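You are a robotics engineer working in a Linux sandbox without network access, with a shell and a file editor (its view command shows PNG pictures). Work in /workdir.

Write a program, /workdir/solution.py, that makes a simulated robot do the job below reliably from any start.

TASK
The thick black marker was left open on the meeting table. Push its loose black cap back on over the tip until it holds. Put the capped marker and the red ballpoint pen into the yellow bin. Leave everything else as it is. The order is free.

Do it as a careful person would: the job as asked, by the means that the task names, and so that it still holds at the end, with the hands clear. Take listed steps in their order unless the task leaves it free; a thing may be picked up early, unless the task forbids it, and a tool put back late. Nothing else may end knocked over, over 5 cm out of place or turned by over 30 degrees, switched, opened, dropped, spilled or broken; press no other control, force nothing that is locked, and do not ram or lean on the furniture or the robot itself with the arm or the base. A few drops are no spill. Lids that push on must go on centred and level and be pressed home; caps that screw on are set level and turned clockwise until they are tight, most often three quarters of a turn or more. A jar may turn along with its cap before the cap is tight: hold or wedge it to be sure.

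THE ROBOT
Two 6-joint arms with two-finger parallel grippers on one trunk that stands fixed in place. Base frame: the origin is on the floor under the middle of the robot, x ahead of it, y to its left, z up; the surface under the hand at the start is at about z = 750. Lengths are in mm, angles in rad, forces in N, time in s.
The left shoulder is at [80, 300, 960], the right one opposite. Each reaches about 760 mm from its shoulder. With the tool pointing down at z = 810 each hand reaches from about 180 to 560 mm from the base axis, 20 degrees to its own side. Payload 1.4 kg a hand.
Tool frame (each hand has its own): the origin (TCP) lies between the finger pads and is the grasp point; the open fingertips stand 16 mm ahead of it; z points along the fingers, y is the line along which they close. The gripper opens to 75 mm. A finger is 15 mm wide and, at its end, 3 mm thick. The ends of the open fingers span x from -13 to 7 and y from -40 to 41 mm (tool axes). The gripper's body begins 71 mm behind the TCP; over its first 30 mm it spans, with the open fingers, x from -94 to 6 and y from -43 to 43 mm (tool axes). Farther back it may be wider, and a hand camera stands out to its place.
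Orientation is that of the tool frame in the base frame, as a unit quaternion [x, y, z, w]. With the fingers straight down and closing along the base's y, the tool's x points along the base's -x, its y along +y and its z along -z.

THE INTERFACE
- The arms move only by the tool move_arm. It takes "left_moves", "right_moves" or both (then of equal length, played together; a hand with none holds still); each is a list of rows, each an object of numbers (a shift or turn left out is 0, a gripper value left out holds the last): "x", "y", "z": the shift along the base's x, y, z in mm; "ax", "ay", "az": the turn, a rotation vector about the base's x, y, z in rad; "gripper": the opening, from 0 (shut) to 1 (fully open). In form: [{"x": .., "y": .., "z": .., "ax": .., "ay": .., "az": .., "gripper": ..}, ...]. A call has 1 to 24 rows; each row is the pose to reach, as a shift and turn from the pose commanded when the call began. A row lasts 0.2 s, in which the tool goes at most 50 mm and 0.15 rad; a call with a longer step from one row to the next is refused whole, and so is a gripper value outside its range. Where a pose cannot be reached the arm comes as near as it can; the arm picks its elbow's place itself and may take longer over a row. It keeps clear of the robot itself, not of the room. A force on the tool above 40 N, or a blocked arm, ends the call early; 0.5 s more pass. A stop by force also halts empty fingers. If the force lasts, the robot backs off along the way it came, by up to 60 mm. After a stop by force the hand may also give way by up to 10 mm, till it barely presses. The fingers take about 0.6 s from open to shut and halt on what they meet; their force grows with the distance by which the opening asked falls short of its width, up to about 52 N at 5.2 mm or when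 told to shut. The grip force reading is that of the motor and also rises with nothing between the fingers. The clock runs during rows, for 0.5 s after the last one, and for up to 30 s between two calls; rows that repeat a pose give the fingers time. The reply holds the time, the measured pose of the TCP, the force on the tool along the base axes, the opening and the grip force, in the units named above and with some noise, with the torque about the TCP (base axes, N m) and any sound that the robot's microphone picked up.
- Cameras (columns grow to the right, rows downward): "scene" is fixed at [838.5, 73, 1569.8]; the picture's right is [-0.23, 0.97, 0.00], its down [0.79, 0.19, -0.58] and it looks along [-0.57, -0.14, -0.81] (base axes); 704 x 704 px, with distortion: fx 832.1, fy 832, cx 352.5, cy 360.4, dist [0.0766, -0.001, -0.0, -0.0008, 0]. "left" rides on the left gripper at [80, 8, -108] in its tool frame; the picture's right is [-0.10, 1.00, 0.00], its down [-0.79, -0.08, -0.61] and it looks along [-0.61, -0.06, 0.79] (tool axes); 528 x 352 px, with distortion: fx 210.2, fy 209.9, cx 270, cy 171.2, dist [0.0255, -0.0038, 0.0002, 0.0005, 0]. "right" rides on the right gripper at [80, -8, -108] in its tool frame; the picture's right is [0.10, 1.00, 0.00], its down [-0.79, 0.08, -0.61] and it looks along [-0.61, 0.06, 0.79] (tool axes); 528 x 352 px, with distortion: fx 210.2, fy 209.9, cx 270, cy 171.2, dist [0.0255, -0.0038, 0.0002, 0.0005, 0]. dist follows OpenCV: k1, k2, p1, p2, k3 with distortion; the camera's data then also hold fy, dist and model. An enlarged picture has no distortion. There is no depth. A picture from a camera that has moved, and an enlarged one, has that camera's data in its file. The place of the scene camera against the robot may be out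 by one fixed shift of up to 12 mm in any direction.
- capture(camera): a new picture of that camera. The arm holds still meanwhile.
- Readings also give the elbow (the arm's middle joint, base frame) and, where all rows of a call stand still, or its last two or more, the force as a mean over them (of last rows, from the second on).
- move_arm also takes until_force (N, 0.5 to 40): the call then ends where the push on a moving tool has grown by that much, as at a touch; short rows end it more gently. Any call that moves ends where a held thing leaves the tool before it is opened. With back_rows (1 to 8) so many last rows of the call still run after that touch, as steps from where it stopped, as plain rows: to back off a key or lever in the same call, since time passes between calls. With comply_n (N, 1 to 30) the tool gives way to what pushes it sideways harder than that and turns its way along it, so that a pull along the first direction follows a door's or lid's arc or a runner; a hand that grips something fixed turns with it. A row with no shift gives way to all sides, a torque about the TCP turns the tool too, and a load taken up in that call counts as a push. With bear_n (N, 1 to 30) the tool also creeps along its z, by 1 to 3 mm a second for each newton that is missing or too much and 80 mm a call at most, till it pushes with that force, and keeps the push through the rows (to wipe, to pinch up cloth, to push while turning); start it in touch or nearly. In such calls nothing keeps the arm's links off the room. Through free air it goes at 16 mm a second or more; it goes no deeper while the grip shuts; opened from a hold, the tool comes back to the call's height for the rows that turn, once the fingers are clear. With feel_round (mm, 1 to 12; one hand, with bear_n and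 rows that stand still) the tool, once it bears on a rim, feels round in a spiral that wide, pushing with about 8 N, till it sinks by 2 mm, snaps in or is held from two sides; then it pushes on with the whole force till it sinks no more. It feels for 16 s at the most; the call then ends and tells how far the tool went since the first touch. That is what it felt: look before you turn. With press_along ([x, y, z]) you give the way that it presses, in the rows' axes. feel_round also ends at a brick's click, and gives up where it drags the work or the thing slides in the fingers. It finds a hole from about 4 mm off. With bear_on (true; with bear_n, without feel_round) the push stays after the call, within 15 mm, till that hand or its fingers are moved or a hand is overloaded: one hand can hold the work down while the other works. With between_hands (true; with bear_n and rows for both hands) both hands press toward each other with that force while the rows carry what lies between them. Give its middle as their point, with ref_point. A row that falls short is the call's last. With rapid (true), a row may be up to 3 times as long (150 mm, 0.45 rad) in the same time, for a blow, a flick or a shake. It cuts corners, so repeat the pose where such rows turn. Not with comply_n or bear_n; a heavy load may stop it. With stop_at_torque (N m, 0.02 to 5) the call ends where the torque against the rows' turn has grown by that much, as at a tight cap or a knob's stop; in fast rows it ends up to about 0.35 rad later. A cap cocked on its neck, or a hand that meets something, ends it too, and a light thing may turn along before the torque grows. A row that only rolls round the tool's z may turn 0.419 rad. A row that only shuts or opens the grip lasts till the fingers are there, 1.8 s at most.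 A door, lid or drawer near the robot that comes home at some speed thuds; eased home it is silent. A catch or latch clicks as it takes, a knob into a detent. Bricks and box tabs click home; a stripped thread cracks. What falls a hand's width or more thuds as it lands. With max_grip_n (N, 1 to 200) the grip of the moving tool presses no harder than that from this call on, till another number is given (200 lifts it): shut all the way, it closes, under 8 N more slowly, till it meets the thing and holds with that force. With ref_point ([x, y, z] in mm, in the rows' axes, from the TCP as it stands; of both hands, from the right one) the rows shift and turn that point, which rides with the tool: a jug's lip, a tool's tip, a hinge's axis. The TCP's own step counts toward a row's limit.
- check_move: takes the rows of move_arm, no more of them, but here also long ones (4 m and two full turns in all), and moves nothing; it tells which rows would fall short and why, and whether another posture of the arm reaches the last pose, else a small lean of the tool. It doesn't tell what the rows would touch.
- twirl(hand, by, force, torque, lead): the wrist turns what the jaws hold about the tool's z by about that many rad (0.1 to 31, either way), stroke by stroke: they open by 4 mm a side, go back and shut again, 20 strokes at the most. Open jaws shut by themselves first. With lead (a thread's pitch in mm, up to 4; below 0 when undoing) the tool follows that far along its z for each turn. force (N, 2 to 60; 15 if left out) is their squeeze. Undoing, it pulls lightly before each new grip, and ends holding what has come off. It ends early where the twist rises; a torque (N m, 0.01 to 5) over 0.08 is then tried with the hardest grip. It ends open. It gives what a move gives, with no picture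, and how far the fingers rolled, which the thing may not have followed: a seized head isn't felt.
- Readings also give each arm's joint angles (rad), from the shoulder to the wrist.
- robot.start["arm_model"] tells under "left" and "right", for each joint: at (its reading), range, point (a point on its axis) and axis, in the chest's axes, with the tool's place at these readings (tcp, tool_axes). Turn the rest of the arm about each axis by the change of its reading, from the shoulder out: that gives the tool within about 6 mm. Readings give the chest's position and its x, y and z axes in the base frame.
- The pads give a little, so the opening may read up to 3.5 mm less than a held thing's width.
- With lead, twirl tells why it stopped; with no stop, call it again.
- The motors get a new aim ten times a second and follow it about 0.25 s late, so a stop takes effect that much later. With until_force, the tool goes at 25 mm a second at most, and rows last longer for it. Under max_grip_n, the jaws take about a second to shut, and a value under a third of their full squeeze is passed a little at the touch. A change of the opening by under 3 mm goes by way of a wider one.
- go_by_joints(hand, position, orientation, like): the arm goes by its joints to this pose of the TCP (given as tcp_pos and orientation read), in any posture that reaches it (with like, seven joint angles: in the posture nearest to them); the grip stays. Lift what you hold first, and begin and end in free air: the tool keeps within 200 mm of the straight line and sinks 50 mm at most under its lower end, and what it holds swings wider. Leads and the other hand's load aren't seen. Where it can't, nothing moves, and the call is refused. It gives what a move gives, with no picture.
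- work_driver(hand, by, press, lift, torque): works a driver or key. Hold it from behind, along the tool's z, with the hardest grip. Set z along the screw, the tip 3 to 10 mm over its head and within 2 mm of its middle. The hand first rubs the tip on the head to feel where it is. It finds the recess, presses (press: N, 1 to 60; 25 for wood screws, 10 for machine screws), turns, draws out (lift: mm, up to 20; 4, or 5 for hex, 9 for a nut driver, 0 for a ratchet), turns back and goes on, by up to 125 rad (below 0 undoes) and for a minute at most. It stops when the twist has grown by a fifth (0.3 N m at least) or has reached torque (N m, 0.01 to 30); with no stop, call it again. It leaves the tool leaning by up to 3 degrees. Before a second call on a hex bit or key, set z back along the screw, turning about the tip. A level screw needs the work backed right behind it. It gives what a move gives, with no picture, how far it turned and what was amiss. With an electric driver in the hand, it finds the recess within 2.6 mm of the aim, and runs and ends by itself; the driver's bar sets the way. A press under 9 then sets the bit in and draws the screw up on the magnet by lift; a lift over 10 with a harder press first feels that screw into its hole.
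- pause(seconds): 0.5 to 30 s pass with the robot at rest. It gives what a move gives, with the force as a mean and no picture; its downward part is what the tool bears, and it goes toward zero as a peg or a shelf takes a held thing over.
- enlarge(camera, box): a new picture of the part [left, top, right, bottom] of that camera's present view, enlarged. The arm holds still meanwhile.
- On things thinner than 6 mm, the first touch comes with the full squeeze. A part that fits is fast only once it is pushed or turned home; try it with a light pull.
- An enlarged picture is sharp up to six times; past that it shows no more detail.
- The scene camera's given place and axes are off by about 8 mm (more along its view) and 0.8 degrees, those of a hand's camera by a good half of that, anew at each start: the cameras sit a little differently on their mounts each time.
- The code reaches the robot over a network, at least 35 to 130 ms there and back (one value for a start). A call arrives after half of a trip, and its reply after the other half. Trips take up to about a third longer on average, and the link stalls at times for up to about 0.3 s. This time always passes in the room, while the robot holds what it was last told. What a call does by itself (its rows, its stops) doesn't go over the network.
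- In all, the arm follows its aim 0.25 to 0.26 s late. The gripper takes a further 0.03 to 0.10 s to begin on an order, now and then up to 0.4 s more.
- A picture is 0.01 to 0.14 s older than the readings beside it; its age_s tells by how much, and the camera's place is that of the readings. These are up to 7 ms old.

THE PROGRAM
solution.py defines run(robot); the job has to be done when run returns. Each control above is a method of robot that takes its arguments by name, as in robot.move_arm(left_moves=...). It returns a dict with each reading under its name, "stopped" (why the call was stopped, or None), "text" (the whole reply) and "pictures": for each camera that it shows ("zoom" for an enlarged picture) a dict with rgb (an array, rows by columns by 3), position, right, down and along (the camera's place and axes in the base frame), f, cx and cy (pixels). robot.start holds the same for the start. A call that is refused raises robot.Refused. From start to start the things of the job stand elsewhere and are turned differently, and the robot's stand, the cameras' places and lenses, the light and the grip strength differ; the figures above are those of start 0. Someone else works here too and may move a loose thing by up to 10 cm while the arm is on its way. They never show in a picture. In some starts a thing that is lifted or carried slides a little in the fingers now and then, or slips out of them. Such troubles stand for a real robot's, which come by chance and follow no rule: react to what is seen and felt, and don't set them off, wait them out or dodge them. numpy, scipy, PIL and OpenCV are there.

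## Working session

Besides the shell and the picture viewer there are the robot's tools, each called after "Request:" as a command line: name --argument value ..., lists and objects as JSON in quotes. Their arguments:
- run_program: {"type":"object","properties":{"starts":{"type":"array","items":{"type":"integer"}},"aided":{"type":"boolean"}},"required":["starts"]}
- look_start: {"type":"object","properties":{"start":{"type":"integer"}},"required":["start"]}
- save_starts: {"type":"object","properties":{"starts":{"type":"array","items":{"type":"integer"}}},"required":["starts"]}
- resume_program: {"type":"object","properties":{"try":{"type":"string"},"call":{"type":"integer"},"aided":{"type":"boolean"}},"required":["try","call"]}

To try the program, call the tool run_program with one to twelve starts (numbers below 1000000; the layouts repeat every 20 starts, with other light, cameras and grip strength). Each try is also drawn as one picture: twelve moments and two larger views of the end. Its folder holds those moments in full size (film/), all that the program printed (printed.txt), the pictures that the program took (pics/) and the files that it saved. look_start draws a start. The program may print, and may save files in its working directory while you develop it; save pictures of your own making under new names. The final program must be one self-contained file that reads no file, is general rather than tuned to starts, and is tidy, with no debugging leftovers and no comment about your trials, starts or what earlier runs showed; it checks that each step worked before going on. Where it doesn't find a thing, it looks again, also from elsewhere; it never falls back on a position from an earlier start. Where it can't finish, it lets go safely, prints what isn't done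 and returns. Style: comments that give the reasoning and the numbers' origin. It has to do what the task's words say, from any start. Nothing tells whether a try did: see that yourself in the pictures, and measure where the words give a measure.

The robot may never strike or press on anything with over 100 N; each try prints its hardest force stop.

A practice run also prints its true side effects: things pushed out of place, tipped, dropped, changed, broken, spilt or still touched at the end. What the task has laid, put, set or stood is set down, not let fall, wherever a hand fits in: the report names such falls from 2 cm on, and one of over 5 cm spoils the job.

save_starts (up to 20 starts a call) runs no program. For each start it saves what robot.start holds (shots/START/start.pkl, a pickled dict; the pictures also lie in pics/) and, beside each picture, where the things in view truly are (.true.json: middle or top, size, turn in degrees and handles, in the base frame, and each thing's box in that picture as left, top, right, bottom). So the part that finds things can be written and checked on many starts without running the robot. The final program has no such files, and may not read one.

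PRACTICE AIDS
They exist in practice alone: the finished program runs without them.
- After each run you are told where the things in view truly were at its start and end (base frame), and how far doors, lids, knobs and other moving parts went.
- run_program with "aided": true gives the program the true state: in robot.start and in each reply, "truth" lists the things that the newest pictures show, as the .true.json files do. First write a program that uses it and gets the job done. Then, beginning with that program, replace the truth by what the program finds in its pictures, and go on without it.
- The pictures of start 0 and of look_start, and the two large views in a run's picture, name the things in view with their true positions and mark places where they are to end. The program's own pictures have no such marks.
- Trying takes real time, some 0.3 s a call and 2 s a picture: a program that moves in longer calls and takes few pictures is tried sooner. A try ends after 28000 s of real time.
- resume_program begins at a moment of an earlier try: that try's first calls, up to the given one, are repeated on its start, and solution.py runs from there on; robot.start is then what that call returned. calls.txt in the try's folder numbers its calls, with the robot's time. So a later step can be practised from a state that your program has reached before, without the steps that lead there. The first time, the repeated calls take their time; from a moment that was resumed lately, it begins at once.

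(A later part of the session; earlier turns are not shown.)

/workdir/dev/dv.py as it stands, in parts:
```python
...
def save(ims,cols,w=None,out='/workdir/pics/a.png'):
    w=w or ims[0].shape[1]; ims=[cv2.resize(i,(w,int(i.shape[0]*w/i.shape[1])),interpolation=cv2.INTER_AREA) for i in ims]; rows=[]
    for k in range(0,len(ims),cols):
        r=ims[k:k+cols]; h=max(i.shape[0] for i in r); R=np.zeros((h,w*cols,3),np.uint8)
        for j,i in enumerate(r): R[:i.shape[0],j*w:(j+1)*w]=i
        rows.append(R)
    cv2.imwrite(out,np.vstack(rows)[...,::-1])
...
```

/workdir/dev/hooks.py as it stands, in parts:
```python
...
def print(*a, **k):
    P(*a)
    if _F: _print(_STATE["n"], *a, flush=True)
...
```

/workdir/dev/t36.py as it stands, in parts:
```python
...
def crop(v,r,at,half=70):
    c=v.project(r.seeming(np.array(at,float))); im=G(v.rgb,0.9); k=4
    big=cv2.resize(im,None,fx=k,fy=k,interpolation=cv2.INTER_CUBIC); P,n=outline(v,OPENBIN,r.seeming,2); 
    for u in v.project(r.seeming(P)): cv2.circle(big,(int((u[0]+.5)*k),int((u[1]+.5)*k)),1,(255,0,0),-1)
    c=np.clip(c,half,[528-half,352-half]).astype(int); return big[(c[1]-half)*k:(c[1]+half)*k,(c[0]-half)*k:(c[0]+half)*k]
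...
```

Request:
run_program --starts '[203,204,205,206,207,208,209,210,211,212,213,215]' --aided false

```text
start 203: the program ran to its end; ended at 359 s after 214 calls; force stops 0; side effects: none; picture: runs/038_start203/film.png
truly, at the start (base frame, mm): permanent marker middle [369.0, 102.0, 758.0], turned -97.0 degrees; parts bin middle [617.0, -105.0, 805.0], turned 4.0 degrees; ballpoint pen middle [424.0, -237.0, 755.0], turned -70.0 degrees; red pen button middle [358.0, -262.0, 755.0], slid to -0.0 (shut 0.0, open 5.0); pencil middle [510.0, 169.0, 754.0], turned -85.0 degrees; marker cap middle [351.0, -100.0, 771.0], turned -90.0 degrees; ballpoint pen middle [620.0, 595.0, 755.0], turned 169.0 degrees; cable box lid middle [756.0, -100.0, 748.0], turned to -0.0 degrees (shut 0.0, open 105.0)
truly, at the end (base frame, mm): permanent marker middle [624.0, -105.0, 765.0], turned -111.0 degrees; parts bin middle [617.0, -105.0, 805.0], turned 4.0 degrees; ballpoint pen middle [637.0, -77.0, 761.0], turned -108.0 degrees; pencil middle [510.0, 169.0, 754.0], turned -85.0 degrees; red pen button middle [570.0, -56.0, 761.0], slid to -0.0 (shut 0.0, open 5.0); marker cap middle [675.0, -126.0, 764.0], turned -111.0 degrees; cable box lid middle [756.0, -100.0, 748.0], turned to -0.0 degrees (shut 0.0, open 105.0)
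truly, parts that move: red pen button slides from 0 (shut) to 5 (open) mm: -0 at the start, -0 to -0 on the way, -0 at the end; cable box lid turns from 0 (shut) to 105 (open) degrees: -0 at the start, -0 to -0 on the way, -0 at the end; white pen button slides from 0 (shut) to 5 (open) mm: -0 at the start, -0 to -0 on the way, -0 at the end

start 204: the program ran to its end; ended at 325 s after 202 calls; force stops 0; side effects: none; picture: runs/038_start204/film.png
truly, at the start (base frame, mm): permanent marker middle [369.0, 152.0, 758.0], turned -97.0 degrees; parts bin middle [591.0, -94.0, 805.0], turned -93.0 degrees; ballpoint pen middle [424.0, -187.0, 755.0], turned -70.0 degrees; red pen button middle [358.0, -212.0, 755.0], slid to -0.0 (shut 0.0, open 5.0); pencil middle [510.0, 219.0, 754.0], turned -85.0 degrees; marker cap middle [351.0, -50.0, 771.0], turned -90.0 degrees; ballpoint pen middle [620.0, 645.0, 755.0], turned 169.0 degrees
truly, at the end (base frame, mm): permanent marker middle [633.0, -91.0, 765.0], turned 177.0 degrees; parts bin middle [588.0, -92.0, 805.0], turned -93.0 degrees; ballpoint pen middle [606.0, -90.0, 761.0], turned -12.0 degrees; pencil middle [510.0, 219.0, 754.0], turned -85.0 degrees; red pen button middle [592.0, -159.0, 761.0], slid to -0.0 (shut 0.0, open 5.0); marker cap middle [635.0, -37.0, 765.0], turned 177.0 degrees
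truly, parts that move: red pen button slides from 0 (shut) to 5 (open) mm: -0 at the start, -0 to -0 on the way, -0 at the end; cable box lid turns from 0 (shut) to 105 (open) degrees: -0 at the start, -0 to -0 on the way, -0 at the end
Setback: the nib does not enter the cap.

start 205: the program ran to its end; ended at 339 s after 200 calls; force stops 0; side effects: none; picture: runs/038_start205/film.png
truly, at the start (base frame, mm): permanent marker middle [369.0, 152.0, 758.0], turned -97.0 degrees; parts bin middle [631.0, -134.0, 805.0], turned 83.0 degrees; ballpoint pen middle [424.0, -187.0, 755.0], turned -70.0 degrees; red pen button middle [358.0, -212.0, 755.0], slid to -0.0 (shut 0.0, open 5.0); pencil middle [510.0, 219.0, 754.0], turned -85.0 degrees; marker cap middle [351.0, -50.0, 771.0], turned -90.0 degrees; ballpoint pen middle [620.0, 645.0, 755.0], turned 169.0 degrees
truly, at the end (base frame, mm): permanent marker middle [665.0, -135.0, 765.0], turned -9.0 degrees; parts bin middle [631.0, -134.0, 805.0], turned 83.0 degrees; ballpoint pen middle [693.0, -135.0, 761.0], turned -3.0 degrees; pencil middle [510.0, 219.0, 754.0], turned -85.0 degrees; red pen button middle [688.0, -205.0, 761.0], slid to -0.0 (shut 0.0, open 5.0); marker cap middle [672.0, -81.0, 764.0], turned -9.0 degrees
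truly, parts that move: red pen button slides from 0 (shut) to 5 (open) mm: -0 at the start, -0 to -0 on the way, -0 at the end; cable box lid turns from 0 (shut) to 105 (open) degrees: -0 at the start, -0 to -0 on the way, -0 at the end

start 206: the program ran to its end; ended at 259 s after 161 calls; force stops 0; side effects: none; picture: runs/038_start206/film.png
truly, at the start (base frame, mm): permanent marker middle [319.0, 202.0, 758.0], turned -97.0 degrees; parts bin middle [581.0, -41.0, 805.0], turned 103.0 degrees; ballpoint pen middle [374.0, -137.0, 755.0], turned -70.0 degrees; pencil middle [460.0, 269.0, 754.0], turned -85.0 degrees; red pen button middle [308.0, -162.0, 755.0], slid to -0.0 (shut 0.0, open 5.0); marker cap middle [301.0, 0.0, 771.0], turned -90.0 degrees; cable box lid middle [706.0, 0.0, 748.0], turned to -0.0 degrees (shut 0.0, open 105.0)
truly, at the end (base frame, mm): permanent marker middle [522.0, -7.0, 767.0], turned -100.0 degrees; parts bin middle [530.0, 6.0, 805.0], turned 98.0 degrees; ballpoint pen middle [573.0, 6.0, 761.0], turned -158.0 degrees; pencil middle [460.0, 269.0, 754.0], turned -85.0 degrees; marker cap middle [514.0, -61.0, 767.0], turned 171.0 degrees; red pen button middle [546.0, 70.0, 761.0], slid to -0.0 (shut 0.0, open 5.0)
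truly, parts that move: red pen button slides from 0 (shut) to 5 (open) mm: -0 at the start, -0 to -0 on the way, -0 at the end; cable box lid turns from 0 (shut) to 105 (open) degrees: -0 at the start, -0 to -0 on the way, -0 at the end; white pen button slides from 0 (shut) to 5 (open) mm: -0 at the start, -0 to -0 on the way, -0 at the end
Setback: the bin has been moved.

start 207: the program ran to its end; ended at 318 s after 182 calls; force stops 0; side effects: none; picture: runs/038_start207/film.png
truly, at the start (base frame, mm): permanent marker middle [369.0, 152.0, 758.0], turned -97.0 degrees; parts bin middle [542.0, -11.0, 805.0], turned 0.0 degrees; ballpoint pen middle [424.0, -187.0, 755.0], turned -70.0 degrees; red pen button middle [358.0, -212.0, 755.0], slid to -0.0 (shut 0.0, open 5.0); pencil middle [510.0, 219.0, 754.0], turned -85.0 degrees; marker cap middle [351.0, -50.0, 771.0], turned -90.0 degrees; ballpoint pen middle [620.0, 645.0, 755.0], turned 169.0 degrees
truly, at the end (base frame, mm): permanent marker middle [547.0, -31.0, 765.0], turned 103.0 degrees; parts bin middle [542.0, -9.0, 805.0], turned 0.0 degrees; ballpoint pen middle [553.0, 35.0, 761.0], turned -102.0 degrees; pencil middle [510.0, 219.0, 754.0], turned -85.0 degrees; red pen button middle [484.0, 49.0, 761.0], slid to -0.0 (shut 0.0, open 5.0); marker cap middle [600.0, -18.0, 764.0], turned -77.0 degrees
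truly, parts that move: red pen button slides from 0 (shut) to 5 (open) mm: -0 at the start, -0 to -0 on the way, -0 at the end; cable box lid turns from 0 (shut) to 105 (open) degrees: -0 at the start, -0 to -0 on the way, -0 at the end

start 208: the program ran to its end; ended at 292 s after 174 calls; force stops 0; side effects: none; picture: runs/038_start208/film.png
truly, at the start (base frame, mm): permanent marker middle [369.0, 152.0, 758.0], turned -97.0 degrees; parts bin middle [620.0, -154.0, 805.0], turned 108.0 degrees; ballpoint pen middle [424.0, -187.0, 755.0], turned -70.0 degrees; red pen button middle [358.0, -212.0, 755.0], slid to -0.0 (shut 0.0, open 5.0); pencil middle [510.0, 219.0, 754.0], turned -85.0 degrees; marker cap middle [351.0, -50.0, 771.0], turned -90.0 degrees; ballpoint pen middle [620.0, 645.0, 755.0], turned 169.0 degrees
truly, at the end (base frame, mm): permanent marker middle [654.0, -150.0, 765.0], turned 20.0 degrees; parts bin middle [620.0, -154.0, 805.0], turned 109.0 degrees; ballpoint pen middle [677.0, -143.0, 761.0], turned -163.0 degrees; pencil middle [510.0, 219.0, 754.0], turned -85.0 degrees; marker cap middle [634.0, -99.0, 764.0], turned 20.0 degrees; red pen button middle [655.0, -76.0, 761.0], slid to -0.0 (shut 0.0, open 5.0)
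truly, parts that move: red pen button slides from 0 (shut) to 5 (open) mm: -0 at the start, -0 to -0 on the way, -0 at the end; cable box lid turns from 0 (shut) to 105 (open) degrees: -0 at the start, -0 to -0 on the way, -0 at the end

start 209: the program ran to its end; ended at 288 s after 200 calls; force stops 0; side effects: none; picture: runs/038_start209/film.png
truly, at the start (base frame, mm): permanent marker middle [319.0, 152.0, 758.0], turned -97.0 degrees; parts bin middle [489.0, -22.0, 805.0], turned -87.0 degrees; ballpoint pen middle [374.0, -187.0, 755.0], turned -70.0 degrees; pencil middle [460.0, 219.0, 754.0], turned -85.0 degrees; red pen button middle [308.0, -212.0, 755.0], slid to -0.0 (shut 0.0, open 5.0); marker cap middle [301.0, -50.0, 771.0], turned -90.0 degrees; ballpoint pen middle [570.0, 645.0, 755.0], turned 169.0 degrees; cable box lid middle [706.0, -50.0, 748.0], turned to -0.0 degrees (shut 0.0, open 105.0); white pen button middle [688.0, 605.0, 755.0], slid to -0.0 (shut 0.0, open 5.0)
truly, at the end (base frame, mm): permanent marker middle [543.0, -10.0, 765.0], turned 179.0 degrees; parts bin middle [486.0, -19.0, 805.0], turned -87.0 degrees; ballpoint pen middle [521.0, -12.0, 761.0], turned -5.0 degrees; pencil middle [460.0, 219.0, 754.0], turned -85.0 degrees; red pen button middle [517.0, -82.0, 761.0], slid to -0.0 (shut 0.0, open 5.0); marker cap middle [543.0, 44.0, 764.0], turned -1.0 degrees; cable box lid middle [706.0, -50.0, 748.0], turned to -0.0 degrees (shut 0.0, open 105.0)
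truly, parts that move: red pen button slides from 0 (shut) to 5 (open) mm: -0 at the start, -0 to -0 on the way, -0 at the end; cable box lid turns from 0 (shut) to 105 (open) degrees: -0 at the start, -0 to -0 on the way, -0 at the end; white pen button slides from 0 (shut) to 5 (open) mm: -0 at the start, -0 to -0 on the way, -0 at the end
Setback: the cap does not come into line.

start 210: the program ran to its end; ended at 318 s after 186 calls; force stops 0; side effects: none; picture: runs/038_start210/film.png
truly, at the start (base frame, mm): permanent marker middle [369.0, 202.0, 758.0], turned -97.0 degrees; parts bin middle [557.0, -6.0, 805.0], turned -4.0 degrees; ballpoint pen middle [424.0, -137.0, 755.0], turned -70.0 degrees; pencil middle [510.0, 269.0, 754.0], turned -85.0 degrees; red pen button middle [358.0, -162.0, 755.0], slid to -0.0 (shut 0.0, open 5.0); marker cap middle [351.0, 0.0, 771.0], turned -90.0 degrees
truly, at the end (base frame, mm): permanent marker middle [563.0, -33.0, 765.0], turned -77.0 degrees; parts bin middle [558.0, -5.0, 805.0], turned -5.0 degrees; ballpoint pen middle [567.0, 38.0, 761.0], turned -75.0 degrees; pencil middle [510.0, 269.0, 754.0], turned -85.0 degrees; red pen button middle [499.0, 19.0, 761.0], slid to -0.0 (shut 0.0, open 5.0); marker cap middle [616.0, -19.0, 764.0], turned -77.0 degrees
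truly, parts that move: red pen button slides from 0 (shut) to 5 (open) mm: -0 at the start, -0 to -0 on the way, -0 at the end; cable box lid turns from 0 (shut) to 105 (open) degrees: -0 at the start, -0 to -0 on the way, -0 at the end

start 211: the program ran to its end; ended at 332 s after 193 calls; force stops 0; side effects: none; picture: runs/038_start211/film.png
truly, at the start (base frame, mm): permanent marker middle [319.0, 102.0, 758.0], turned -97.0 degrees; parts bin middle [532.0, -18.0, 805.0], turned -9.0 degrees; ballpoint pen middle [374.0, -237.0, 755.0], turned -70.0 degrees; red pen button middle [308.0, -262.0, 755.0], slid to -0.0 (shut 0.0, open 5.0); pencil middle [460.0, 169.0, 754.0], turned -85.0 degrees; marker cap middle [301.0, -100.0, 771.0], turned -90.0 degrees; ballpoint pen middle [570.0, 595.0, 755.0], turned 169.0 degrees; cable box lid middle [706.0, -100.0, 748.0], turned to -0.0 degrees (shut 0.0, open 105.0); ballpoint pen middle [657.0, 618.0, 755.0], turned 26.0 degrees; clear pen button middle [584.0, 665.0, 755.0], slid to -0.0 (shut 0.0, open 5.0)
truly, at the end (base frame, mm): permanent marker middle [532.0, -35.0, 765.0], turned 93.0 degrees; parts bin middle [533.0, -15.0, 805.0], turned -10.0 degrees; ballpoint pen middle [549.0, 15.0, 761.0], turned -107.0 degrees; pencil middle [460.0, 169.0, 754.0], turned -85.0 degrees; red pen button middle [481.0, 35.0, 761.0], slid to -0.0 (shut 0.0, open 5.0); marker cap middle [587.0, -31.0, 764.0], turned -87.0 degrees; cable box lid middle [706.0, -100.0, 748.0], turned to -0.0 degrees (shut 0.0, open 105.0)
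truly, parts that move: red pen button slides from 0 (shut) to 5 (open) mm: -0 at the start, -0 to -0 on the way, -0 at the end; cable box lid turns from 0 (shut) to 105 (open) degrees: -0 at the start, -0 to -0 on the way, -0 at the end; clear pen button slides from 0 (shut) to 5 (open) mm: -0 at the start, -0 to -0 on the way, -0 at the end

start 212: the program ran to its end; ended at 298 s after 165 calls; force stops 0; side effects: none; picture: runs/038_start212/film.png
truly, at the start (base frame, mm): permanent marker middle [319.0, 152.0, 758.0], turned -97.0 degrees; parts bin middle [579.0, -124.0, 805.0], turned 74.0 degrees; ballpoint pen middle [374.0, -187.0, 755.0], turned -70.0 degrees; pencil middle [460.0, 219.0, 754.0], turned -85.0 degrees; red pen button middle [308.0, -212.0, 755.0], slid to -0.0 (shut 0.0, open 5.0); marker cap middle [301.0, -50.0, 771.0], turned -90.0 degrees; ballpoint pen middle [570.0, 645.0, 755.0], turned 169.0 degrees; cable box lid middle [706.0, -50.0, 748.0], turned to -0.0 degrees (shut 0.0, open 105.0)
truly, at the end (base frame, mm): permanent marker middle [592.0, -132.0, 765.0], turned -9.0 degrees; parts bin middle [579.0, -124.0, 805.0], turned 74.0 degrees; ballpoint pen middle [614.0, -127.0, 761.0], turned -17.0 degrees; pencil middle [460.0, 219.0, 754.0], turned -85.0 degrees; red pen button middle [595.0, -195.0, 761.0], slid to -0.0 (shut 0.0, open 5.0); marker cap middle [602.0, -79.0, 764.0], turned -9.0 degrees; cable box lid middle [706.0, -50.0, 748.0], turned to -0.0 degrees (shut 0.0, open 105.0)
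truly, parts that move: red pen button slides from 0 (shut) to 5 (open) mm: -0 at the start, -0 to -0 on the way, -0 at the end; cable box lid turns from 0 (shut) to 105 (open) degrees: -0 at the start, -0 to -0 on the way, -0 at the end

start 213: the program ran to its end; ended at 350 s after 211 calls; force stops 0; side effects: none; picture: runs/038_start213/film.png
truly, at the start (base frame, mm): permanent marker middle [319.0, 102.0, 758.0], turned -97.0 degrees; parts bin middle [588.0, -139.0, 805.0], turned -93.0 degrees; ballpoint pen middle [374.0, -237.0, 755.0], turned -70.0 degrees; red pen button middle [308.0, -262.0, 755.0], slid to -0.0 (shut 0.0, open 5.0); pencil middle [460.0, 169.0, 754.0], turned -85.0 degrees; marker cap middle [301.0, -100.0, 771.0], turned -90.0 degrees; ballpoint pen middle [570.0, 595.0, 755.0], turned 169.0 degrees; cable box lid middle [706.0, -100.0, 748.0], turned to -0.0 degrees (shut 0.0, open 105.0); ballpoint pen middle [657.0, 618.0, 755.0], turned 26.0 degrees
truly, at the end (base frame, mm): permanent marker middle [559.0, -206.0, 765.0], turned -4.0 degrees; parts bin middle [562.0, -209.0, 805.0], turned -92.0 degrees; ballpoint pen middle [591.0, -208.0, 761.0], turned -4.0 degrees; pencil middle [460.0, 169.0, 754.0], turned -85.0 degrees; red pen button middle [587.0, -278.0, 761.0], slid to -0.0 (shut 0.0, open 5.0); marker cap middle [562.0, -152.0, 764.0], turned -4.0 degrees; cable box lid middle [706.0, -100.0, 748.0], turned to -0.0 degrees (shut 0.0, open 105.0)
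truly, parts that move: red pen button slides from 0 (shut) to 5 (open) mm: -0 at the start, -0 to -0 on the way, -0 at the end; cable box lid turns from 0 (shut) to 105 (open) degrees: -0 at the start, -0 to -0 on the way, -0 at the end
Setback: the bin has been moved.

start 215: the program ran to its end; ended at 311 s after 184 calls; force stops 0; side effects: none; picture: runs/038_start215/film.png
truly, at the start (base frame, mm): permanent marker middle [319.0, 102.0, 758.0], turned -97.0 degrees; parts bin middle [546.0, -59.0, 805.0], turned 23.0 degrees; ballpoint pen middle [374.0, -237.0, 755.0], turned -70.0 degrees; red pen button middle [308.0, -262.0, 755.0], slid to -0.0 (shut 0.0, open 5.0); pencil middle [460.0, 169.0, 754.0], turned -85.0 degrees; marker cap middle [301.0, -100.0, 771.0], turned -90.0 degrees; ballpoint pen middle [570.0, 595.0, 755.0], turned 169.0 degrees; cable box lid middle [706.0, -100.0, 748.0], turned to -0.0 degrees (shut 0.0, open 105.0); clear pen button middle [584.0, 665.0, 755.0], slid to -0.0 (shut 0.0, open 5.0); ballpoint pen middle [657.0, 618.0, 755.0], turned 26.0 degrees
truly, at the end (base frame, mm): permanent marker middle [560.0, -92.0, 765.0], turned -65.0 degrees; parts bin middle [546.0, -59.0, 805.0], turned 23.0 degrees; ballpoint pen middle [542.0, -31.0, 761.0], turned -77.0 degrees; pencil middle [460.0, 169.0, 754.0], turned -85.0 degrees; red pen button middle [474.0, -48.0, 761.0], slid to -0.0 (shut 0.0, open 5.0); marker cap middle [610.0, -70.0, 765.0], turned 115.0 degrees; cable box lid middle [706.0, -100.0, 748.0], turned to -0.0 degrees (shut 0.0, open 105.0); white pen button middle [688.0, 555.0, 755.0], slid to -0.0 (shut 0.0, open 5.0)
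truly, parts that move: red pen button slides from 0 (shut) to 5 (open) mm: -0 at the start, -0 to -0 on the way, -0 at the end; cable box lid turns from 0 (shut) to 105 (open) degrees: -0 at the start, -0 to -0 on the way, -0 at the end; clear pen button slides from 0 (shut) to 5 (open) mm: -0 at the start, -0 to -0 on the way, -0 at the end; white pen button slides from 0 (shut) to 5 (open) mm: -0 at the start, -0 to -0 on the way, -0 at the end
```

```bash
cd /workdir && python - <<'E'
import numpy as np
D={203:([624,-105,765],[675,-126,764],[617,-105],[617,-105]),204:([633,-91,765],[635,-37,765],[591,-94],[588,-92]),205:([665,-135,765],[672,-81,764],[631,-134],[631,-134]),206:([522,-7,767],[514,-61,767],[581,-41],[530,6]),207:([547,-31,765],[600,-18,764],[542,-11],[542,-9]),208:([654,-150,765],[634,-99,764],[620,-154],[620,-154]),209:([543,-10,765],[543,44,764],[489,-22],[486,-19]),210:([563,-33,765],[616,-19,764],[557,-6],[558,-5]),211:([532,-35,765],[587,-31,764],[532,-18],[533,-15]),212:([592,-132,765],[602,-79,764],[579,-124],[579,-124]),213:([559,-206,765],[562,-152,764],[588,-139],[562,-209]),215:([560,-92,765],[610,-70,765],[546,-59],[546,-59])}
for k,(m,c,b0,b1) in D.items(): print(k, round(float(np.linalg.norm(np.subtract(m,c))),1), 'bin moved', round(float(np.linalg.norm(np.subtract(b0,b1))),1))
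from PIL import Image
ims=[Image.open(f'runs/038_start{k}/film.png').crop((120,600,520,1000)) for k in D]
S=Image.new('RGB',(1600,1200))
for i,im in enumerate(ims): S.paste(im,((i%4)*400,(i//4)*400))
S.save('/tmp/ends038.png')
E
md5sum solution.py runs/038_start203/solution.py runs/037_start194/solution.py
```

```text
203 55.2 bin moved 0.0
204 54.0 bin moved 3.6
205 54.5 bin moved 0.0
206 54.6 bin moved 69.4
207 54.6 bin moved 2.0
208 54.8 bin moved 0.0
209 54.0 bin moved 4.2
210 54.8 bin moved 1.4
211 55.2 bin moved 3.2
212 53.9 bin moved 0.0
213 54.1 bin moved 74.7
215 54.6 bin moved 0.0
85e82910d309c1aa8c47877453610dcb  solution.py
85e82910d309c1aa8c47877453610dcb  runs/038_start203/solution.py
85e82910d309c1aa8c47877453610dcb  runs/037_start194/solution.py
```

View /workdir/runs/038_start206/film.png

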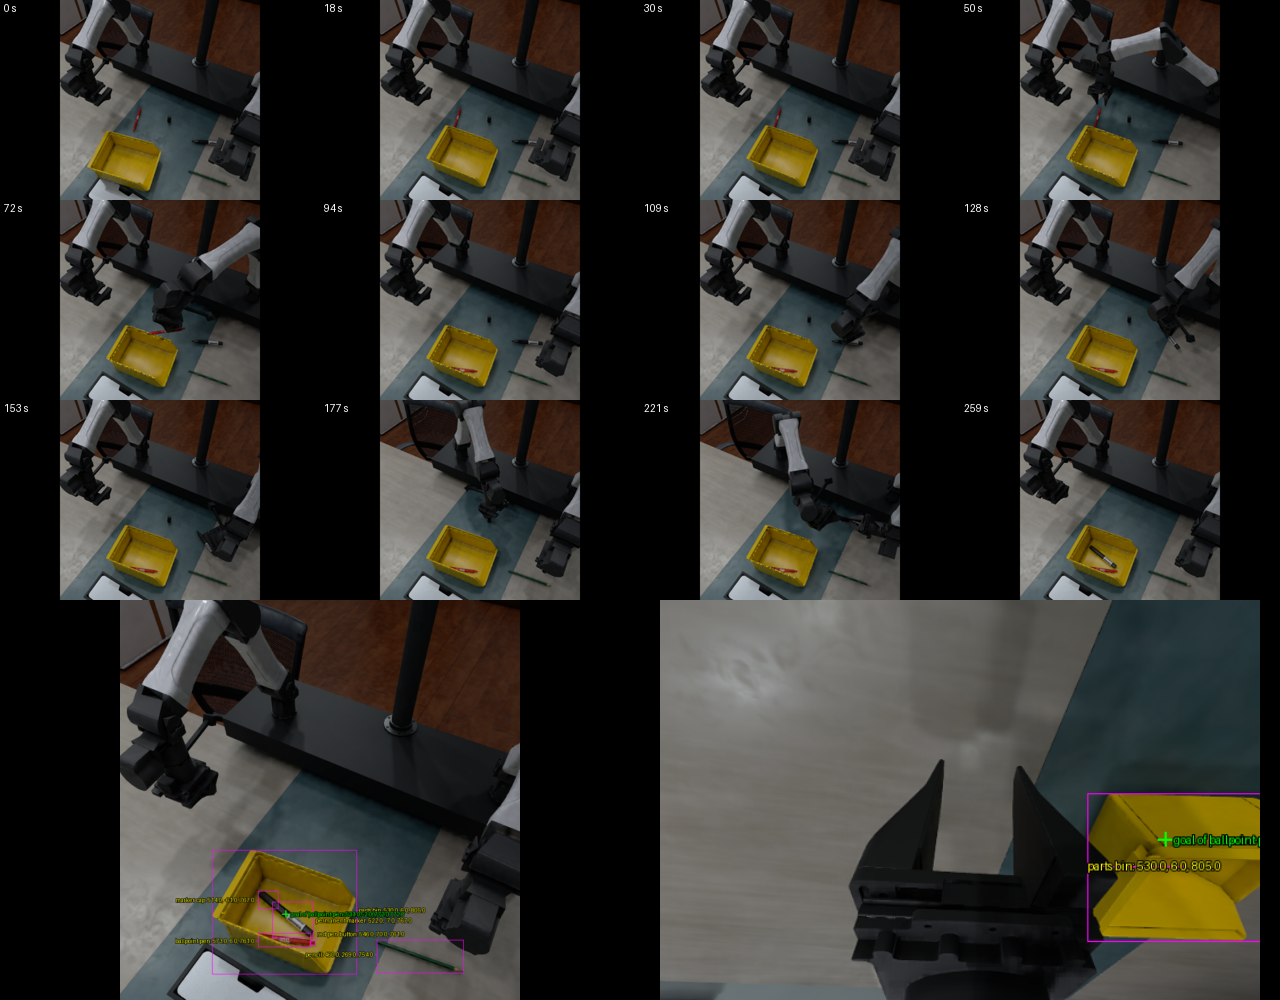

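View /workdir/runs/038_start213/film.png

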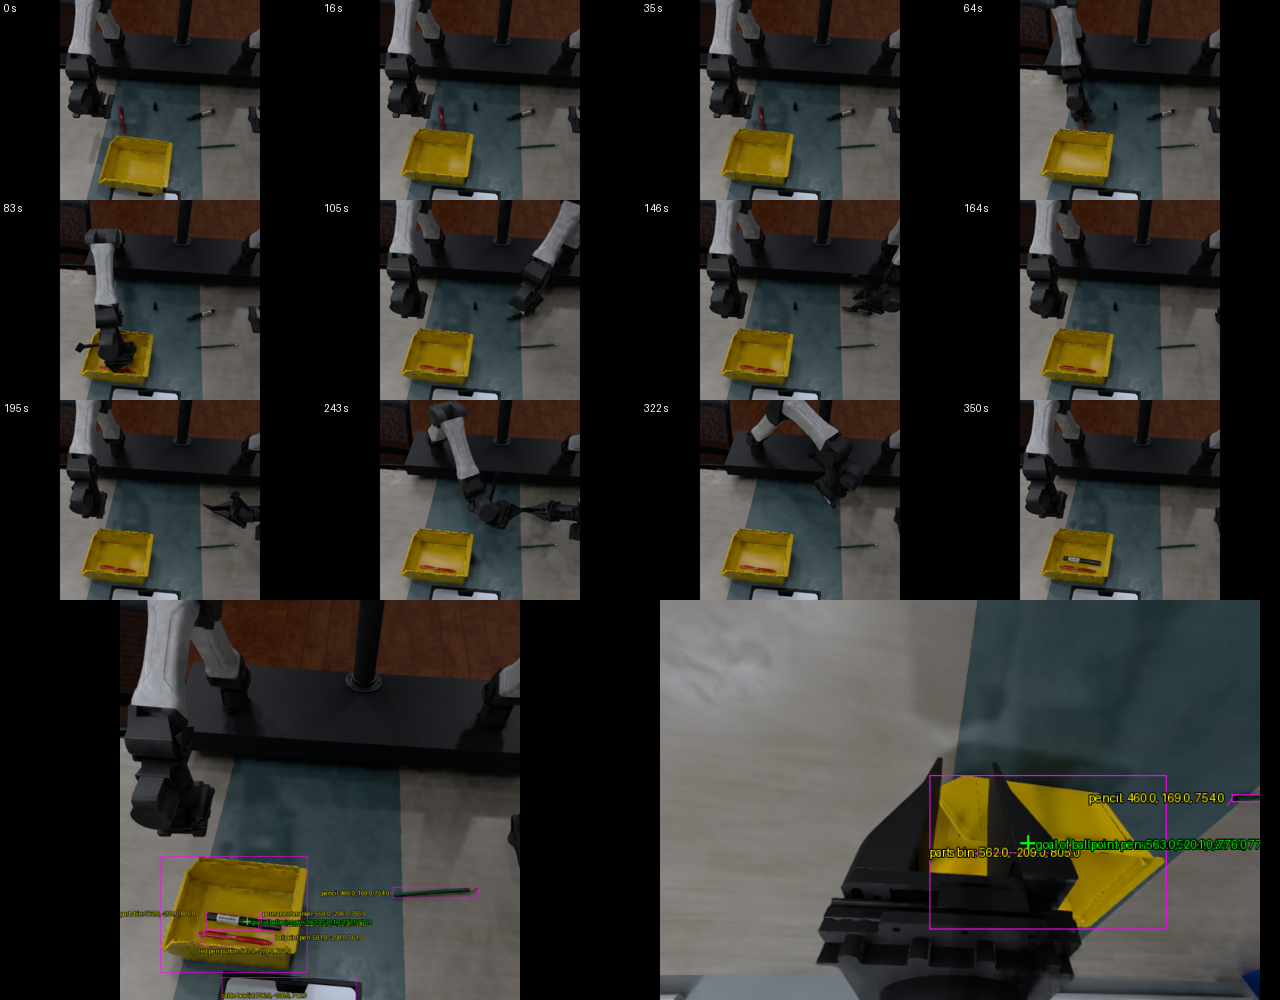

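View /tmp/ends038.png

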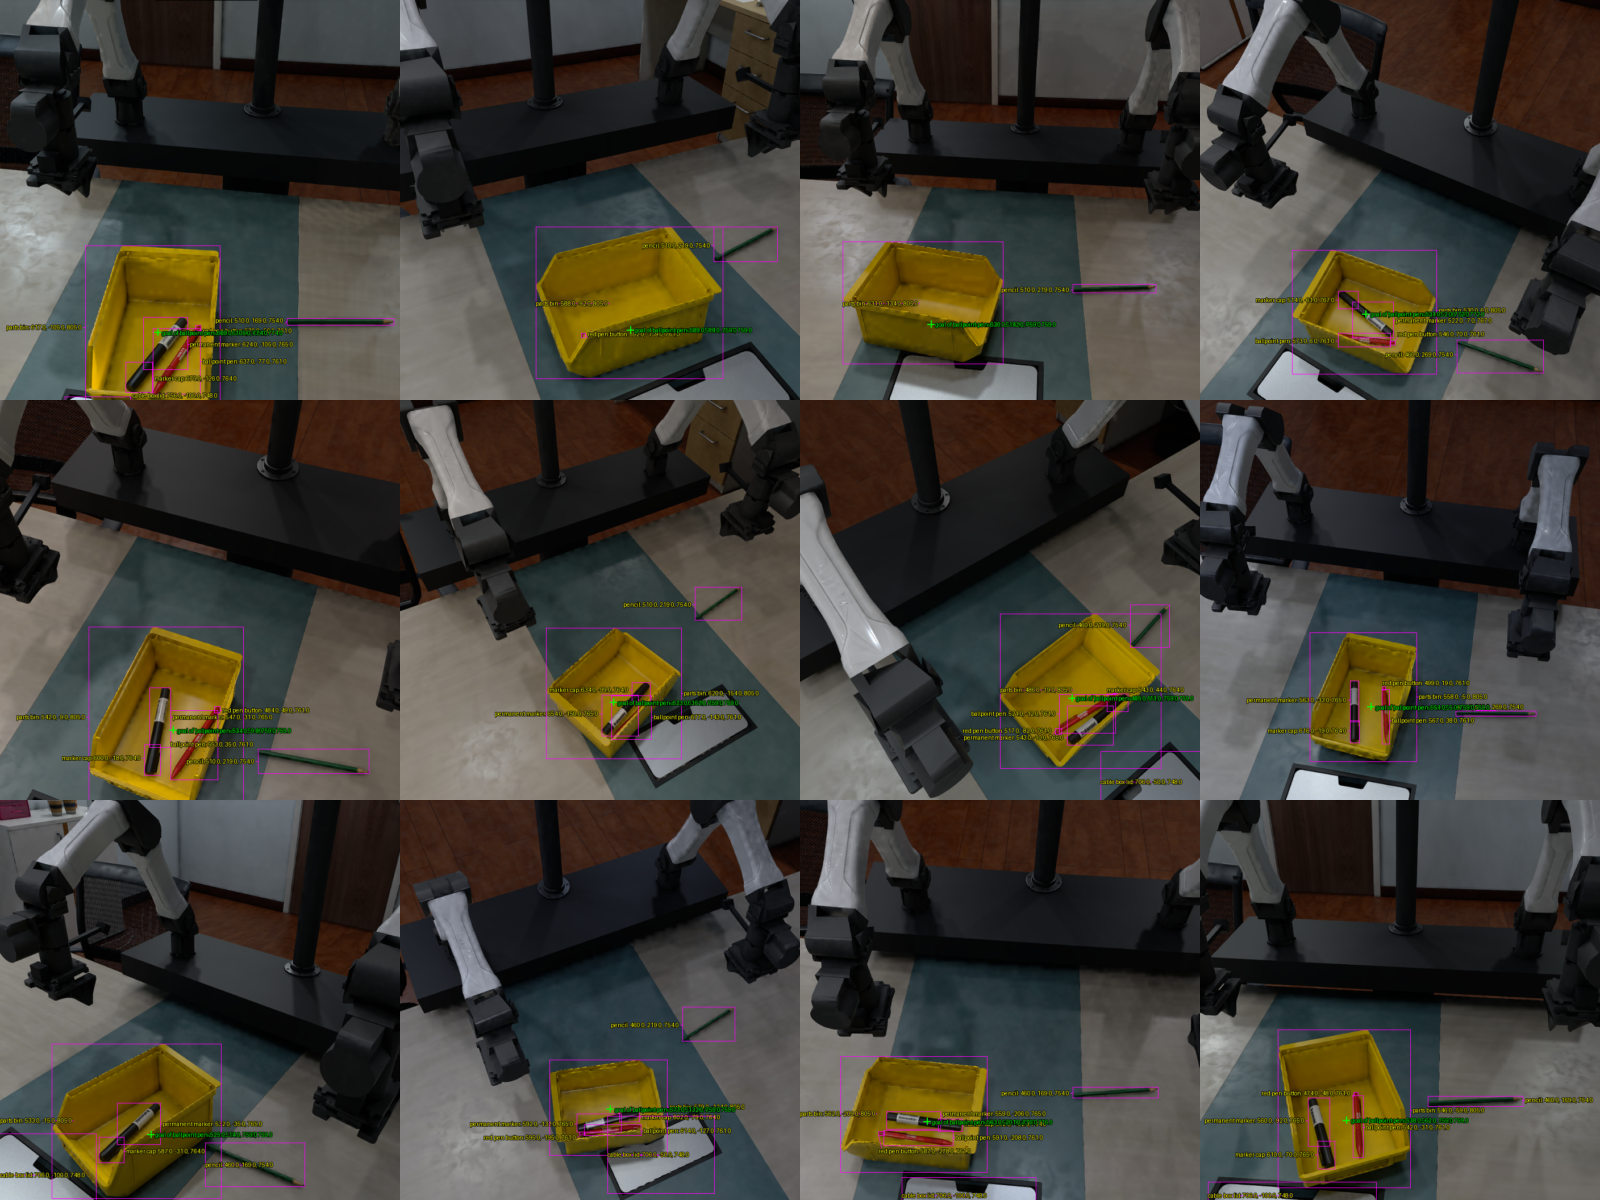

